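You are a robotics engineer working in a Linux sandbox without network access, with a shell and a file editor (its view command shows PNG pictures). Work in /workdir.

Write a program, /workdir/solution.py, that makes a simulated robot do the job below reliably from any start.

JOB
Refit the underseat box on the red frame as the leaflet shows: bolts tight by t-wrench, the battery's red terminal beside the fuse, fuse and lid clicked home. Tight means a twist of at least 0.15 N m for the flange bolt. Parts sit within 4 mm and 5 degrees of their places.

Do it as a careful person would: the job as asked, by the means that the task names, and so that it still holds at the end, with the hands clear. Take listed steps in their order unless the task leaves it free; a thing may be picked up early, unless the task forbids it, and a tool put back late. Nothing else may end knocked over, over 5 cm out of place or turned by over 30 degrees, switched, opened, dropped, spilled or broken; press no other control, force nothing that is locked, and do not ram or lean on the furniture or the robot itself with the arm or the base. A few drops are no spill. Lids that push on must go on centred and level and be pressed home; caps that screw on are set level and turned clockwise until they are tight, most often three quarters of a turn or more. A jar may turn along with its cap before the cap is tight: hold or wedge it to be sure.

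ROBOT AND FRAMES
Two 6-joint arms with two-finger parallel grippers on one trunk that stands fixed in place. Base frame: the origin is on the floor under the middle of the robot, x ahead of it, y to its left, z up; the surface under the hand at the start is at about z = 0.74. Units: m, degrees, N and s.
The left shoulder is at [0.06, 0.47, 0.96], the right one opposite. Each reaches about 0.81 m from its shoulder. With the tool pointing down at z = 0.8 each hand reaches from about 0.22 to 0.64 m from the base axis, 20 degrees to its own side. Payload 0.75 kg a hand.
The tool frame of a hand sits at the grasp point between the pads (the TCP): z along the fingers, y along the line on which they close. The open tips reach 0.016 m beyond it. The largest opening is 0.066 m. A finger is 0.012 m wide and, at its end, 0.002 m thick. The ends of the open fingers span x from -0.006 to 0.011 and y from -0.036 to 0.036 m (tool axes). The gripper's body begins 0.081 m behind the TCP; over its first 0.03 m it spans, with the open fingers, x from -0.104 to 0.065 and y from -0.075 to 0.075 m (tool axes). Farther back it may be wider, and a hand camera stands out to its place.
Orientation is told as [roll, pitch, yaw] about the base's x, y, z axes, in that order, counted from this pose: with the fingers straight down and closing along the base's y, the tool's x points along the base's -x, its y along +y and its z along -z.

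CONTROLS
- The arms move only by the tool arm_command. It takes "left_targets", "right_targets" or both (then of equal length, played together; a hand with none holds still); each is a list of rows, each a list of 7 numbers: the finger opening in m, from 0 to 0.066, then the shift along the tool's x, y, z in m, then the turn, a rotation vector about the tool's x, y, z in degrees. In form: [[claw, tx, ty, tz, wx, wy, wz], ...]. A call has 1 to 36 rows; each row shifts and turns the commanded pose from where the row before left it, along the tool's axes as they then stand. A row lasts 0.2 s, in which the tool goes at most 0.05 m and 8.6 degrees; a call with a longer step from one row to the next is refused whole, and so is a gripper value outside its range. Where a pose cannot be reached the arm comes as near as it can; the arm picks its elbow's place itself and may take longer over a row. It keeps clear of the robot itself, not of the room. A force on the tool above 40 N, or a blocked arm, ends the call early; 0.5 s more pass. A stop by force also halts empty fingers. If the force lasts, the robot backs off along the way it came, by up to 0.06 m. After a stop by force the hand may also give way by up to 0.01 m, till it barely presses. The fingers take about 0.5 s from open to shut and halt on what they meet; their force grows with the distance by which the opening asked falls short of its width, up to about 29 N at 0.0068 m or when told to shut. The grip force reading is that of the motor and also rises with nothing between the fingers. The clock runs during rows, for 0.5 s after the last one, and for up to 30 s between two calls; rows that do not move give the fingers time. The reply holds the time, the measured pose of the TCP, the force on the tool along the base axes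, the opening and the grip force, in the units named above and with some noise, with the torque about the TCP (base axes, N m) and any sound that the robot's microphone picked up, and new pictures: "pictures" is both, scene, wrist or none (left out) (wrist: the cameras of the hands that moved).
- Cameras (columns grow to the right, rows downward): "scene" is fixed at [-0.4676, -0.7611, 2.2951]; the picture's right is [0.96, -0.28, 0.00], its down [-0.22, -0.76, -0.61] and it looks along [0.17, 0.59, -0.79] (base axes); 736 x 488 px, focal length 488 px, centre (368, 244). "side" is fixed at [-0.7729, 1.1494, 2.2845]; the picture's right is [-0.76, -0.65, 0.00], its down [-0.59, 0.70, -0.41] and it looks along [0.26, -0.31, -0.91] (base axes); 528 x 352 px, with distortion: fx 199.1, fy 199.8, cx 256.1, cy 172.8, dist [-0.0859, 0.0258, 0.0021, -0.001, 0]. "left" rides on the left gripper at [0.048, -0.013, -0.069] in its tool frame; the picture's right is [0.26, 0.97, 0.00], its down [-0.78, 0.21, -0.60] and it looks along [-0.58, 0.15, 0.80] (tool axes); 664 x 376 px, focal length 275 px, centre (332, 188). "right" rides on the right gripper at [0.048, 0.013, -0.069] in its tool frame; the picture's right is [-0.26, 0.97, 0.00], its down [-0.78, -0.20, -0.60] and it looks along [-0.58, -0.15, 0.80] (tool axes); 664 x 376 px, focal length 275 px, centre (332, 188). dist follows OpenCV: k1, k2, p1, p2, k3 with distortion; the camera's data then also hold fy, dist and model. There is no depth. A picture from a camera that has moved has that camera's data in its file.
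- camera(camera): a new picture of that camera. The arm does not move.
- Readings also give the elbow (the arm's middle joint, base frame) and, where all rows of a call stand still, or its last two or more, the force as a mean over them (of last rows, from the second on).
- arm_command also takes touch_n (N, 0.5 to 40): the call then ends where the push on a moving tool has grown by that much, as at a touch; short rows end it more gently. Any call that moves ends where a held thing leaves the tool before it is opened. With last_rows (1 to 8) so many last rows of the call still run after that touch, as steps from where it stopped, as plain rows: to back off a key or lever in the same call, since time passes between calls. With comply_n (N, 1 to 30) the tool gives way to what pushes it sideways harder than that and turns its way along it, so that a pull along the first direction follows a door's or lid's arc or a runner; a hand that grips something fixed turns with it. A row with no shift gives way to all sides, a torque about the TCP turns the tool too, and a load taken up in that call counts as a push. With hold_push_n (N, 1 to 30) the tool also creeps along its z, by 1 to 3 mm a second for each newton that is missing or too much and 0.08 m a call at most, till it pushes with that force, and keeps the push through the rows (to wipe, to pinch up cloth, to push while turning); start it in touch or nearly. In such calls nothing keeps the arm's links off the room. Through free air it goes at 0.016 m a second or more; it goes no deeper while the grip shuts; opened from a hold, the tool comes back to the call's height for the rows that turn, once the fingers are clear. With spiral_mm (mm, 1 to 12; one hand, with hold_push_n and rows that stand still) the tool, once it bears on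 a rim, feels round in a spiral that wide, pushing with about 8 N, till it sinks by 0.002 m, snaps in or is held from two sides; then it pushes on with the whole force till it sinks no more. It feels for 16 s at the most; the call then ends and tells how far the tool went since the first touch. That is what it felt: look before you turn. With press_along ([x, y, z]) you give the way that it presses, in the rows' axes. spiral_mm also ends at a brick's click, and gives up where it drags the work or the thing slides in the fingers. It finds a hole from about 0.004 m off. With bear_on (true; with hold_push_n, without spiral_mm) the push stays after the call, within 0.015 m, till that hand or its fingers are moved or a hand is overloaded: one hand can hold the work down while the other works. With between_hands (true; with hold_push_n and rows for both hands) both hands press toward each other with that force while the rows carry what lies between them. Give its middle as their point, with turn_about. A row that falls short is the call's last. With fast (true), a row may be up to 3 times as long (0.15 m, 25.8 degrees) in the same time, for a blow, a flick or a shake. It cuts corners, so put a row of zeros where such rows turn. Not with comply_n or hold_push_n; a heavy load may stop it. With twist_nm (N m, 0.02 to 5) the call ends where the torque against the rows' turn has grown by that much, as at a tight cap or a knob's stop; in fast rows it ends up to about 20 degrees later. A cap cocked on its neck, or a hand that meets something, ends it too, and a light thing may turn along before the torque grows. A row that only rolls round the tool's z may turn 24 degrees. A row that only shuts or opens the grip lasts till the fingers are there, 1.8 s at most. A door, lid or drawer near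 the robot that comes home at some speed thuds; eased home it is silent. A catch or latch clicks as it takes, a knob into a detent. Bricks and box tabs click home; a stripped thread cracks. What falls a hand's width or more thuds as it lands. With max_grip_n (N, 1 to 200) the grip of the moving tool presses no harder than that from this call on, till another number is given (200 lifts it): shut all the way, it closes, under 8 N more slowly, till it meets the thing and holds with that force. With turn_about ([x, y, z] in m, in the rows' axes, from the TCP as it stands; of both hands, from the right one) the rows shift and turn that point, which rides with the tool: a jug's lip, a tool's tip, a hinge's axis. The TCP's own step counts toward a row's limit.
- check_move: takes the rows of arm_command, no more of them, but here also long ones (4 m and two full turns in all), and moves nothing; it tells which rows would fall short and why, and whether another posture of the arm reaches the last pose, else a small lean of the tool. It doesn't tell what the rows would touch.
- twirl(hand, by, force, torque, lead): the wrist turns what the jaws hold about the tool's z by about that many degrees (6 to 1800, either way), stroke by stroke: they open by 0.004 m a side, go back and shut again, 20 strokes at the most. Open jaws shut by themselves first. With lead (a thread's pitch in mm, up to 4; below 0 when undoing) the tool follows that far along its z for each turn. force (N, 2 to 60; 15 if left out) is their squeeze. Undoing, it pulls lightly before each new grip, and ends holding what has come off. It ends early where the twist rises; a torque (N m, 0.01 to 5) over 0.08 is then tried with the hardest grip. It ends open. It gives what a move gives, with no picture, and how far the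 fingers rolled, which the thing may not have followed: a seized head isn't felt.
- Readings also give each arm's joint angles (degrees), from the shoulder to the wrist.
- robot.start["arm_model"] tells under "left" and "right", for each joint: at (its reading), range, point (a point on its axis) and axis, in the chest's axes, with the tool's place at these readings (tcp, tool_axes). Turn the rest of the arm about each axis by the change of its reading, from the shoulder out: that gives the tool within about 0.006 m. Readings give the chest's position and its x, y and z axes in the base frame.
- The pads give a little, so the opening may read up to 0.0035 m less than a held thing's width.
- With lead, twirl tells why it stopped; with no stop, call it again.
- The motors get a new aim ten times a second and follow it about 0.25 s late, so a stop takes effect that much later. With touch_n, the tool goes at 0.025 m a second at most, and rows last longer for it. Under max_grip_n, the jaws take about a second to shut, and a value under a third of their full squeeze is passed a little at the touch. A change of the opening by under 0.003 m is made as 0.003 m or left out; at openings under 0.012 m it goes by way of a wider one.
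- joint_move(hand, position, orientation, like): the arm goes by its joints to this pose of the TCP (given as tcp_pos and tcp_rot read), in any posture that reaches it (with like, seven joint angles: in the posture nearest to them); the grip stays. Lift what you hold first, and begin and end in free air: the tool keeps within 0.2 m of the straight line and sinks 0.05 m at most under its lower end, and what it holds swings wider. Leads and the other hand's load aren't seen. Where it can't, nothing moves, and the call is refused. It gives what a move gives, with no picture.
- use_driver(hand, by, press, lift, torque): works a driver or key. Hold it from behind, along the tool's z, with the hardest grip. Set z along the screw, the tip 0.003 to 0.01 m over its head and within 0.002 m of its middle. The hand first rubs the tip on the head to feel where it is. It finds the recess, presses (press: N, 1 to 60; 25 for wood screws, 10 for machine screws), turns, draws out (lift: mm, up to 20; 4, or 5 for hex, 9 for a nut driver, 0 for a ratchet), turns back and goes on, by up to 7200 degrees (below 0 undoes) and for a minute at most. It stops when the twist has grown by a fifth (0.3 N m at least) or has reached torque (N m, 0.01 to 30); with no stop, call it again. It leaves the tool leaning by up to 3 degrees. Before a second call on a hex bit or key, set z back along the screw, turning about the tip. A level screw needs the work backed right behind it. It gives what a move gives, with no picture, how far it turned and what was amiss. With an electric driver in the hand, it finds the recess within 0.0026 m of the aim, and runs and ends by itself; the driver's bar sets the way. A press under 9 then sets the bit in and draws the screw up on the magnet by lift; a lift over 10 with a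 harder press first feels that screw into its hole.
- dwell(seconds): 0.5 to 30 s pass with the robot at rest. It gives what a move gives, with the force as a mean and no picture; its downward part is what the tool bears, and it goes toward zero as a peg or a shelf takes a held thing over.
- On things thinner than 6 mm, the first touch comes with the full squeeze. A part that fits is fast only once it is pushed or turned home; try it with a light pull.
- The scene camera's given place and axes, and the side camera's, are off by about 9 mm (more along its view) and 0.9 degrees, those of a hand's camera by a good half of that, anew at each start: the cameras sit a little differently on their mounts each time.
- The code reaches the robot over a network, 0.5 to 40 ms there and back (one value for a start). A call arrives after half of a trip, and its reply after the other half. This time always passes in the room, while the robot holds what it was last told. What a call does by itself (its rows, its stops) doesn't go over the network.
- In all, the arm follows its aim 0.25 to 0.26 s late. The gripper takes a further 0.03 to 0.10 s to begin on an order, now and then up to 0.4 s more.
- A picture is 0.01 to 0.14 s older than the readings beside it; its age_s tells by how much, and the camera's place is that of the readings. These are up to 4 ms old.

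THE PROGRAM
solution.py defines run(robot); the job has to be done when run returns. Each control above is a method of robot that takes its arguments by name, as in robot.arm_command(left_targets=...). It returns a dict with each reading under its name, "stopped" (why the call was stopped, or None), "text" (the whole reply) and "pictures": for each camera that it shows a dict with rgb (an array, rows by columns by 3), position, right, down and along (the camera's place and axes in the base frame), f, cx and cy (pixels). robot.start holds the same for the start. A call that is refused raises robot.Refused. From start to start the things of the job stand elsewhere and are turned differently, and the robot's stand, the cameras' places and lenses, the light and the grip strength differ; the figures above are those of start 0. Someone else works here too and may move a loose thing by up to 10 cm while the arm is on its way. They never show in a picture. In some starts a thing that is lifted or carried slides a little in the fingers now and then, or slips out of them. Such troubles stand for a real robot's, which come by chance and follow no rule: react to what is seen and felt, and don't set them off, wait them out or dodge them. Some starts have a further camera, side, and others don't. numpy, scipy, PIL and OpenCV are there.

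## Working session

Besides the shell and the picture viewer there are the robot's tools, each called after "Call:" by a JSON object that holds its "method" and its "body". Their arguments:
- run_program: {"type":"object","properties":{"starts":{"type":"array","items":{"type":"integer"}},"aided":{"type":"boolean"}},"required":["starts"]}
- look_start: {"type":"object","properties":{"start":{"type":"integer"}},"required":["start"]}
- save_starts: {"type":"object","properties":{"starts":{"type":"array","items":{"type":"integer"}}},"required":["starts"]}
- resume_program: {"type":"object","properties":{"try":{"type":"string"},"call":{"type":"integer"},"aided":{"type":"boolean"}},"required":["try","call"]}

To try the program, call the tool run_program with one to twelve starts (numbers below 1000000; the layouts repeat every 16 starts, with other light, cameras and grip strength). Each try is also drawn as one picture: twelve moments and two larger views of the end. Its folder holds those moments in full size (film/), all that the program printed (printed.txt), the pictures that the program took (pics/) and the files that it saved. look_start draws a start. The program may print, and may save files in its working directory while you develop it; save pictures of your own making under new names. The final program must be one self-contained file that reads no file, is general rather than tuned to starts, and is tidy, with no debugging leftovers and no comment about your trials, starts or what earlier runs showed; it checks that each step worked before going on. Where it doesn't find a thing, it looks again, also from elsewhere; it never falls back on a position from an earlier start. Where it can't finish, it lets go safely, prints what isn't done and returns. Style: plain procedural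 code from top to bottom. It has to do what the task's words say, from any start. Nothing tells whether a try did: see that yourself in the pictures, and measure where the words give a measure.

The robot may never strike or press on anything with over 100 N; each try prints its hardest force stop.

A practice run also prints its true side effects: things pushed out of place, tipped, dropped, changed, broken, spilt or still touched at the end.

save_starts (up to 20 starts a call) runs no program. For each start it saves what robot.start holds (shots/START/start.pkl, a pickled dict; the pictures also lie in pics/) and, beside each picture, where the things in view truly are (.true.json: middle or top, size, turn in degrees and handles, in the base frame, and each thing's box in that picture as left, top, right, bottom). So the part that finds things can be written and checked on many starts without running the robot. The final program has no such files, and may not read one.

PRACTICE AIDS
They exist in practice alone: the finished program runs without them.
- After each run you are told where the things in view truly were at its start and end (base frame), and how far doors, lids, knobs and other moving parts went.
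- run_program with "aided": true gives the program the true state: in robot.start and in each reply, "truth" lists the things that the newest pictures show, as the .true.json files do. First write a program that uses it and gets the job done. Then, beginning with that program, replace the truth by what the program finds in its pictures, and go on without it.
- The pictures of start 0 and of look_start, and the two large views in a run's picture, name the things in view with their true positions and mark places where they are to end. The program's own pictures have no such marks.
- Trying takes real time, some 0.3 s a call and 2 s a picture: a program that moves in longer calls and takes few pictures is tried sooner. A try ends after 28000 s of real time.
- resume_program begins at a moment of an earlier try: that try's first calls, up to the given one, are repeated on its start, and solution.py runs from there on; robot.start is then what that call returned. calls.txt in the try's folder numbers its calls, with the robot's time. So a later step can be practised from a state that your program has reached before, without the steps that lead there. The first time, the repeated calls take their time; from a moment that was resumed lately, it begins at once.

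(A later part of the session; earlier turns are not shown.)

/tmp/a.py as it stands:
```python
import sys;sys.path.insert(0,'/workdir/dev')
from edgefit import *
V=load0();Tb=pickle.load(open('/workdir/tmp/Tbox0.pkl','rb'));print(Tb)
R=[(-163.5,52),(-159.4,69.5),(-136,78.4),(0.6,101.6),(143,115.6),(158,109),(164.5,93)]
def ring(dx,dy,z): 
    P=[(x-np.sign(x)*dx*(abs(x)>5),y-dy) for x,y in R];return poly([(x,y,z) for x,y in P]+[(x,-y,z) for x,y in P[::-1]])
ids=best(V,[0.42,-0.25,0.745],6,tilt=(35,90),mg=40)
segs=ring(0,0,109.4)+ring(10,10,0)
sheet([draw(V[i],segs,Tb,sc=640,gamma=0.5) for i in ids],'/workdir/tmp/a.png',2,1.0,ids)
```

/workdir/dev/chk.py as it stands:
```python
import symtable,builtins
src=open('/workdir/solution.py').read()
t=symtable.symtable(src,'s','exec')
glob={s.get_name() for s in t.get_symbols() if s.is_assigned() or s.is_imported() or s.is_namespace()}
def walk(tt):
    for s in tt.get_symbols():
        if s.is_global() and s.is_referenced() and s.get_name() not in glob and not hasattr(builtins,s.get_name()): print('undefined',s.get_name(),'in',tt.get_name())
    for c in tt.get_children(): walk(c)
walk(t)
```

```bash
cd /workdir; grep -v 'settle' runs/063_start21/debug.txt | sed -n '/step 1 /,/step 2 /p;/step 13/,$p' | grep -v 'see battery\|see lid' | cut -c1-150 | head -120
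```

```text
== step 1 the box on the frame call 100 t 222.3 cpu 77 pics 46 12:00:20
   ring [0.4 1.2 0.2] 0.34
   ring [-0.1  0.2 -0.3] 0.31
   see box [ 511.8 -380.2  739.8] tilt 0.2 az -2.2 yaw -94.1 0.57 | TRUE off [-1.   0.8  2. ] yaw -94 tilt 0
   pre box right [ 405.9 -421.1  834.6] tilt 149.7 az 72.9 yaw 82.8 [ 0.  -0.4  0. ] 0.65 | TRUE off [-1.   0.6  2. ] yaw -94 tilt 0
   hold box [ 13.7  -6.4 -10.5] tilt 9.1 az 154.7 yaw 0.4 0.4 0.003 tilt 9 | TRUE off [-1.5  0.7  4.2] yaw -93 tilt 10
   hold box [ 33.8 -15.5 -24.8] tilt 21.7 az 155.8 yaw 1.1 0.42 0.0049 tilt 17 | TRUE off [-2.5  1.   5. ] yaw -91 tilt 17
   box at 0.135 [  6.4  -0.8 129.8] tilt 3.4 az 168.4 yaw -0.5 strain 11.369158017660856
   hold box [ 0.3  1.5 -1.9] tilt 0.8 az 158.9 yaw -0.8 0.44 0.0049 tilt 4 | TRUE off [-0.5  1.6  6. ] yaw -91 tilt 4
   box at 0.122 [  0.    1.  124.2] tilt 0.2 az -26.8 yaw -0.3 strain 11.349995771968517
 ['traced', 'fit_box', 'lower_box', 'check_hold']
Trouble: the box is not well in the hand
   put down box [ 412.7 -315.9  740. ] tilt 0.0 az 0.0 yaw 160.0
   see box [597.6   4.7 831.3] tilt 0.5 az -114.7 yaw -89.2 0.17 | none
   found box [592.7   1.2 754.1] tilt 0.5 az 5.3 yaw -90.0 0.51
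   see box [593.3   1.3 754.5] tilt 0.5 az 14.1 yaw -90.0 0.56 | TRUE off [-0.2  1.5  2.7] yaw -90 tilt 0
== step 2 lining up the box call 182 t 443.2 cpu 136 pics 74 12:03:51
== step 13 the fuse call 1319 t 2883.0 cpu 341 pics 360 12:28:38
   box [594.    1.  753.7] tilt 0.5 az 4.7 yaw -90.1 0.51 | TRUE off [-0.5  1.1  1.9] yaw -90 tilt 0
   see fuse [366.9 137.  746.7] tilt 87.4 az -40.4 yaw -41.1 0.78 | TRUE off [-1.2  1.  -0.5] yaw 139 tilt 87
   pre fuse left [386.8 120.1 759.9] tilt 177.4 az -41.1 yaw 139.6 [ 0.9 -0.5  0.1] 0.43 | TRUE off [-0.5  0.4 -0.5] yaw 139 tilt 87
   put down fuse [374.9 -19.  747. ] tilt 87.0 az 80.0 yaw 80.0
   see fuse [373.7 -18.4 747.1] tilt 86.4 az 79.7 yaw 79.2 0.94 | TRUE off [-1.2  1.3  0.2] yaw -100 tilt 87
   pre fuse left [380.4  18.2 755.7] tilt 136.6 az -100.3 yaw -100.4 [ 0.1  0.  -0.1] 0.47 | TRUE off [-1.2  1.4  0.1] yaw -100 tilt 87
   put down fuse [378.1  -2.2 740. ] tilt 0.0 az 0.0 yaw 0.0
   see fuse [377.2  -2.3 740.1] tilt 1.4 az -157.5 yaw 0.4 0.82 | TRUE off [-0.2  0.6  0.1] yaw -180 tilt 0
   pre fuse left [374.7  -2.6 780.2] tilt 158.7 az 1.7 yaw -179.8 [-0.5  0.1  0. ] 0.48 | TRUE off [-0.7  0.7  0.1] yaw -180 tilt 0
   hold fuse [ 1.6  0.  -1.1] tilt 2.0 az 174.2 yaw 0.9 0.5 0.0213 tilt 3 | TRUE off [ 0.8  2.1 -0.6] yaw -178 tilt 1
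   put down fuse [378.1  -2.2 740. ] tilt 0.0 az 0.0 yaw 0.0
   see fuse [375.7  -2.4 739.3] tilt 0.6 az 81.2 yaw 0.5 0.89 | TRUE off [-0.2  0.8 -0.7] yaw -179 tilt 0
   pre fuse left [374.2  -2.  779.5] tilt 160.1 az -1.1 yaw -179.2 [ 0.8  0.4 -0. ] 0.47 | TRUE off [ 0.5  1.2 -0.7] yaw -179 tilt 0
   hold fuse [ 1.9  1.1 -0.7] tilt 3.1 az -151.5 yaw 0.5 0.54 0.0209 tilt 3 | TRUE off [ 1.3  1.8 -1.6] yaw -178 tilt 1
   put down fuse [378.1  -2.2 740. ] tilt 0.0 az 0.0 yaw 0.0
   see fuse [375.2  -2.9 739.5] tilt 0.6 az 121.1 yaw 0.1 0.91 | TRUE off [-0.9  1.2 -0.5] yaw -180 tilt 0
   pre fuse left [373.4  -2.6 779.7] tilt 159.7 az -1.2 yaw -179.8 [ 0.3 -0.  -0.1] 0.49 | TRUE off [-0.6  1.2 -0.5] yaw -180 tilt 0
   hold fuse [ 2.4  0.4 -0.9] tilt 2.5 az -175.6 yaw 1.6 0.55 0.0209 tilt 3 | TRUE off [ 1.5  2.6 -2.1] yaw -179 tilt 1
   put down fuse [378.1  -2.2 740. ] tilt 0.0 az 0.0 yaw 0.0
   see fuse [374.5  -3.5 739.8] tilt 1.5 az -17.2 yaw -1.4 0.85 | TRUE off [-1.1  1.4 -0.2] yaw 179 tilt 0
   pre fuse left [373.9  -3.7 780. ] tilt 161.4 az -0.2 yaw 178.5 [-0.4  0.1 -0. ] 0.44 | TRUE off [-1.6  1.5 -0.2] yaw 179 tilt 0
   hold fuse [3.3 0.3 0.6] tilt 4.7 az -172.2 yaw -0.1 0.51 0.0209 tilt 4 | TRUE off [ 0.1  1.7 -0.3] yaw 179 tilt 0
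   put down fuse [378.1  -2.2 740. ] tilt 0.0 az 0.0 yaw 0.0
 ['traced', 'fit_fuse', 'fetch']
Trouble: the fuse could not be brought into a good grip
   box [594.1   1.3 753.6] tilt 0.7 az -6.8 yaw -90.3 0.51 | TRUE off [-0.3  1.2  1.8] yaw -90 tilt 0
   see fuse [375.2  -4.5 739.6] tilt 0.4 az -41.6 yaw -1.0 0.9 | TRUE off [-0.7  0.4 -0.4] yaw 179 tilt 0
   pre fuse left [373.9  -4.7 779.8] tilt 160.3 az -0.3 yaw 178.9 [-0.5  0.1 -0.1] 0.46 | TRUE off [-1.2  0.5 -0.5] yaw 179 tilt 0
   hold fuse [ 3.   0.7 -0.4] tilt 3.4 az -166.0 yaw 1.0 0.54 0.0209 tilt 3 | TRUE off [ 0.5  1.3 -1.1] yaw 178 tilt 0
   put down fuse [378.1  -2.2 740. ] tilt 0.0 az 0.0 yaw 0.0
   see fuse [374.7  -2.  740.4] tilt 1.4 az -173.4 yaw -0.4 0.9 | TRUE off [-0.7  1.   0.4] yaw -180 tilt 0
   pre fuse left [372.2  -2.1 780.6] tilt 158.6 az 0.1 yaw 179.6 [-0.1  0.7 -0. ] 0.48 | TRUE off [-0.8  1.6  0.4] yaw -180 tilt 0
   hold fuse [ 2.7 -0.1 -1. ] tilt 2.6 az 176.3 yaw -0.1 0.51 0.0209 tilt 4 | TRUE off [ 0.3  1.5 -1.1] yaw 180 tilt 1
   put down fuse [378.1  -2.2 740. ] tilt 0.0 az 0.0 yaw 0.0
   see fuse [375.6  -3.2 739.5] tilt 1.0 az -89.2 yaw 0.5 0.88 | TRUE off [-0.4  1.5 -0.5] yaw -180 tilt 0
   pre fuse left [374.   -3.9 779.7] tilt 160.0 az 3.4 yaw -179.8 [ 0.3 -0.  -0. ] 0.47 | TRUE off [-0.2  1.5 -0.5] yaw -180 tilt 0
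   hold fuse [ 2.2  0.5 -0.3] tilt 2.8 az -167.1 yaw 0.7 0.51 0.0209 tilt 3 | TRUE off [ 1.1  1.4 -1. ] yaw -179 tilt 1
   put down fuse [378.1  -2.2 740. ] tilt 0.0 az 0.0 yaw 0.0
   see fuse [377.2  -2.9 739.7] tilt 2.2 az 173.2 yaw 0.4 0.81 | TRUE off [-0.4  1.2 -0.3] yaw 179 tilt 0
   pre fuse left [374.1  -2.7 779.8] tilt 157.8 az -0.3 yaw -179.5 [ 0.1  0.3 -0. ] 0.48 | TRUE off [-0.3  1.5 -0.3] yaw 179 tilt 0
   hold fuse [ 2.   0.9 -1.1] tilt 2.0 az -128.6 yaw -0.7 0.51 0.0209 tilt 3 | TRUE off [ 1.4  1.7 -1.9] yaw 179 tilt 1
   put down fuse [378.1  -2.2 740. ] tilt 0.0 az 0.0 yaw 0.0
   see fuse [376.1  -3.5 739.9] tilt 1.8 az 175.4 yaw 0.5 0.81 | TRUE off [-0.4  0.5 -0.1] yaw -179 tilt 0
   pre fuse left [373.3  -3.4 780.1] tilt 158.2 az 0.1 yaw -179.4 [-0.4  0.4  0. ] 0.49 | TRUE off [-0.8  1.  -0. ] yaw -179 tilt 0
   hold fuse [1.1 0.7 0.1] tilt 2.0 az -146.9 yaw 0.6 0.54 0.0209 tilt 3 | TRUE off [-0.1  1.1 -0.3] yaw -180 tilt 1
   put down fuse [378.1  -2.2 740. ] tilt 0.0 az 0.0 yaw 0.0
   see fuse [377.1  -2.5 739.4] tilt 1.5 az -176.0 yaw -0.5 0.89 | TRUE off [-0.4  1.5 -0.6] yaw 179 tilt 0
   pre fuse left [374.5  -2.6 779.5] tilt 158.5 az -0.2 yaw 179.5 [-0.2 -0.1  0. ] 0.5 | TRUE off [-0.6  1.4 -0.6] yaw 179 tilt 0
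   hold fuse [ 2.8  0.6 -1.2] tilt 2.3 az -151.4 yaw -0.9 0.51 0.0209 tilt 3 | TRUE off [ 1.3  1.2 -1.3] yaw 179 tilt 0
   put down fuse [378.1  -2.2 740. ] tilt 0.0 az 0.0 yaw 0.0
 ['traced', 'fit_fuse', 'fetch']
Trouble: the fuse could not be brought into a good grip
   box [593.6   1.  753.8] tilt 0.6 az 3.5 yaw -90.1 0.49 | TRUE off [-0.8  1.   2. ] yaw -90 tilt 0
   see fuse [373.9  -3.8 739.5] tilt 0.5 az 153.6 yaw -0.4 0.9 | TRUE off [-0.3  1.3 -0.5] yaw -180 tilt 0
   pre fuse left [372.   -3.6 779.7] tilt 159.5 az -1.0 yaw 179.6 [ 0.3  0.4 -0. ] 0.49 | TRUE off [-0.   1.6 -0.5] yaw -180 tilt 0
   hold fuse [ 2.9  1.  -0.6] tilt 2.6 az -145.3 yaw 0.3 0.54 0.0209 tilt 3 | TRUE off [ 1.1  2.3 -1.6] yaw 180 tilt 0
   put down fuse [378.1  -2.2 740. ] tilt 0.0 az 0.0 yaw 0.0
   see fuse [374.3  -3.9 740.1] tilt 1.3 az 145.3 yaw -2.3 0.89 | TRUE off [0.  1.4 0.1] yaw 179 tilt 0
   pre fuse left [372.   -3.3 780.3] tilt 158.9 az -4.1 yaw 177.9 [-0.5  0.3 -0.1] 0.48 | TRUE off [-0.5  1.6  0. ] yaw 179 tilt 0
   hold fuse [ 2.2  0.3 -0.6] tilt 2.4 az -177.6 yaw 0.7 0.51 0.0209 tilt 3 | TRUE off [ 0.4  1.6 -0.6] yaw 177 tilt 0
   put down fuse [378.1  -2.2 740. ] tilt 0.0 az 0.0 yaw 0.0
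   see fuse [376.3  -1.8 739.7] tilt 1.0 az -92.0 yaw -0.6 0.87 | TRUE off [-0.7  0.9 -0.3] yaw 179 tilt 0
   pre fuse left [374.7  -2.5 779.9] tilt 159.9 az 2.2 yaw 179.1 [-0.2  0.6 -0.1] 0.47 | TRUE off [-1.   1.4 -0.4] yaw 179 tilt 0
   hold fuse [ 2.8  0.1 -1. ] tilt 2.5 az 175.3 yaw 0.7 0.52 0.0209 tilt 3 | TRUE off [ 1.   2.4 -1.7] yaw 179 tilt 0
   put down fuse [378.1  -2.2 740. ] tilt 0.0 az 0.0 yaw 0.0
   see fuse [377.   -2.  739.8] tilt 0.6 az 90.5 yaw 0.1 0.89 | TRUE off [-1.   1.2 -0.2] yaw -180 tilt 0
   pre fuse left [375.4  -1.5 780. ] tilt 160.0 az -1.7 yaw -179.7 [-0.1 -0.1 -0. ] 0.48 | TRUE off [-1.2  1.1 -0.2] yaw -180 tilt 0
   hold fuse [ 3.   0.7 -1.1] tilt 3.5 az -160.8 yaw -0.8 0.51 0.0209 tilt 4 | TRUE off [ 0.9  1.1 -0.8] yaw 179 tilt 0
   put down fuse [378.1  -2.2 740. ] tilt 0.0 az 0.0 yaw 0.0
   see fuse [375.7  -3.1 739.8] tilt 1.9 az -151.6 yaw 3.0 0.75 | TRUE off [-0.8  1.6 -0.2] yaw -178 tilt 0
   pre fuse left [373.   -3.9 779.9] tilt 158.2 az 5.1 yaw -177.3 [-0.   0.4 -0. ] 0.48 | TRUE off [-0.8  2.  -0.3] yaw -178 tilt 0
   hold fuse [ 1.4  0.2 -0.3] tilt 1.0 az -169.8 yaw 0.1 0.52 0.0209 tilt 3 | TRUE off [ 0.7  1.6 -1.1] yaw -178 tilt 0
   put down fuse [378.1  -2.2 740. ] tilt 0.0 az 0.0 yaw 0.0
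   see fuse [376.2  -3.2 739.9] tilt 0.5 az 142.0 yaw 178.6 0.88 | TRUE off [-0.9  0.9 -0.1] yaw 179 tilt 0
   pre fuse left [374.4  -3.  780.1] tilt 159.6 az -2.1 yaw 178.7 [0.1 0.1 0. ] 0.48 | TRUE off [-0.9  1.  -0.1] yaw 179 tilt 0
   hold fuse [-2.2 -0.5  0. ] tilt 3.0 az 11.5 yaw 0.6 0.52 0.0209 tilt 3 | TRUE off [ 0.4  1.7 -0. ] yaw 178 tilt 1
   put down fuse [378.3  72.1 740. ] tilt 0.0 az 0.0 yaw 0.0
 ['traced', 'fit_fuse', 'fetch']
Trouble: the fuse could not be brought into a good grip
   box [593.2   0.5 754.1] tilt 0.5 az -2.1 yaw -90.3 0.49 | TRUE off [-1.2  0.4  2.3] yaw -90 tilt 0
   see fuse [379.9  73.7 740.1] tilt 1.0 az -114.4 yaw -0.6 0.79 | TRUE off [-1.2  1.4  0.1] yaw -1 tilt 0
   pre fuse left [381.2  73.  780.3] tilt 160.4 az 176.7 yaw -0.3 [ 0.1 -0.   0. ] 0.44 | TRUE off [-1.1  1.5  0.1] yaw -1 tilt 0
   hold fuse [-1.3 -1.1 -0.8] tilt 2.7 az 35.9 yaw 0.5 0.51 0.0209 tilt 2 | TRUE off [-1.3  1.1 -0.1] yaw -1 tilt 0
   put down fuse [378.3  72.1 740. ] tilt 0.0 az 0.0 yaw 20.0
   see fuse [380.2  72.8 740.2] tilt 0.6 az -131.8 yaw 20.7 0.9 | TRUE off [-0.9  1.7  0.2] yaw 19 tilt 0
   pre fuse left [378.5  71.9 780.4] tilt 159.5 az 21.4 yaw -159.4 [-0.2 -0.1 -0.1] 0.48 | TRUE off [-1.1  1.6  0.1] yaw 19 tilt 0
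   hold fuse [ 2.1  0.3 -0.8] tilt 2.8 az -167.4 yaw -2.0 0.5 0.0209 tilt 3 | TRUE off [ 0.1  2.2 -0.7] yaw 19 tilt 0
   put down fuse [378.1  -2.2 740. ] tilt 0.0 az 0.0 yaw 0.0
   see fuse [375.1  -4.2 739.9] tilt 0.4 az -134.9 yaw 1.2 0.86 | TRUE off [-1.   0.7 -0.1] yaw 1 tilt 0
   pre fuse left [373.3  -4.4 780.1] tilt 159.7 az 2.0 yaw -178.9 [-0.3  0.1 -0.1] 0.47 | TRUE off [-1.3  0.8 -0.2] yaw 1 tilt 0
   hold fuse [ 3.   0.5 -1. ] tilt 3.3 az -174.5 yaw 1.3 0.53 0.0209 tilt 4 | TRUE off [ 0.6  1.6 -0.9] yaw 0 tilt 1
   put down fuse [378.1  -2.2 740. ] tilt 0.0 az 0.0 yaw 0.0
   see fuse [375.1  -2.1 739.5] tilt 1.5 az -127.4 yaw 177.2 0.76 | TRUE off [-0.2  1.6 -0.5] yaw -2 tilt 0
   pre fuse left [372.9  -2.8 779.7] tilt 159.1 az 0.6 yaw 176.7 [-0.2  0.4 -0.1] 0.47 | TRUE off [-0.4  2.  -0.6] yaw -2 tilt 0
   hold fuse [-2.   0.2 -0.8] tilt 1.9 az -21.0 yaw -1.0 0.51 0.0209 tilt 3 | TRUE off [ 0.5  1.5 -1. ] yaw -3 tilt 0
   hold fuse [1.4 0.1 0.5] tilt 4.1 az -175.0 yaw 2.1 0.44 0.0209 tilt 5 | TRUE off [ 0.5 -1.6 -0.3] yaw -89 tilt 4
   enter 0 0 0 [-0.6 -0.6  6.6] tilt 0.2 az 62.5 yaw 0.2 | TRUE off [-0.  -1.1 -1.2] yaw -91 tilt 1
   hold fuse [ 0.2 -0.3  0. ] tilt 0.7 az 110.5 yaw 0.2 0.36 0.0209 tilt 0 | TRUE off [ 0.  -1.  -1.2] yaw -91 tilt 1
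   press 4 [543.8  70.9 816.3] tilt 0.3 az -165.5 yaw 90.0 [-9.8, 6.6, 9.0] [-0.22, -0.25, 0.08]
   [1792 arm_command] heard: snap
   press 8 [543.7  71.1 814.6] tilt 0.2 az -116.3 yaw 90.1 [-1.9, 2.0, 17.5] [0.11, 0.02, -0.08]
== step 14 the lid call 1795 t 4106.6 cpu 589 pics 461 12:39:18
```

```bash
cd /workdir; ls; wc -l src/*.py; cat dev/mk.sh
```

```text
dev
pics
runs
shots
solution.py
src
start0
tmp
   238 src/p1.py
   173 src/p2.py
   185 src/p3.py
   252 src/p4.py
   109 src/p5.py
   204 src/p6.py
    29 src/p7.py
    91 src/p7a.py
    78 src/p7b.py
   237 src/p7c.py
   197 src/p8.py
   218 src/p9.py
   344 src/p9a.py
    66 src/p9b.py
  2421 total
#!/bin/bash
# usage: mk.sh [dev modules...]  -> solution.py = src/p*.py + dev modules
cd /workdir; f=""; for a in "$@"; do f="$f dev/$a.py"; done; cat src/p*.py $f > solution.py; python -c "import ast;ast.parse(open('solution.py').read())"
python dev/chk.py
```

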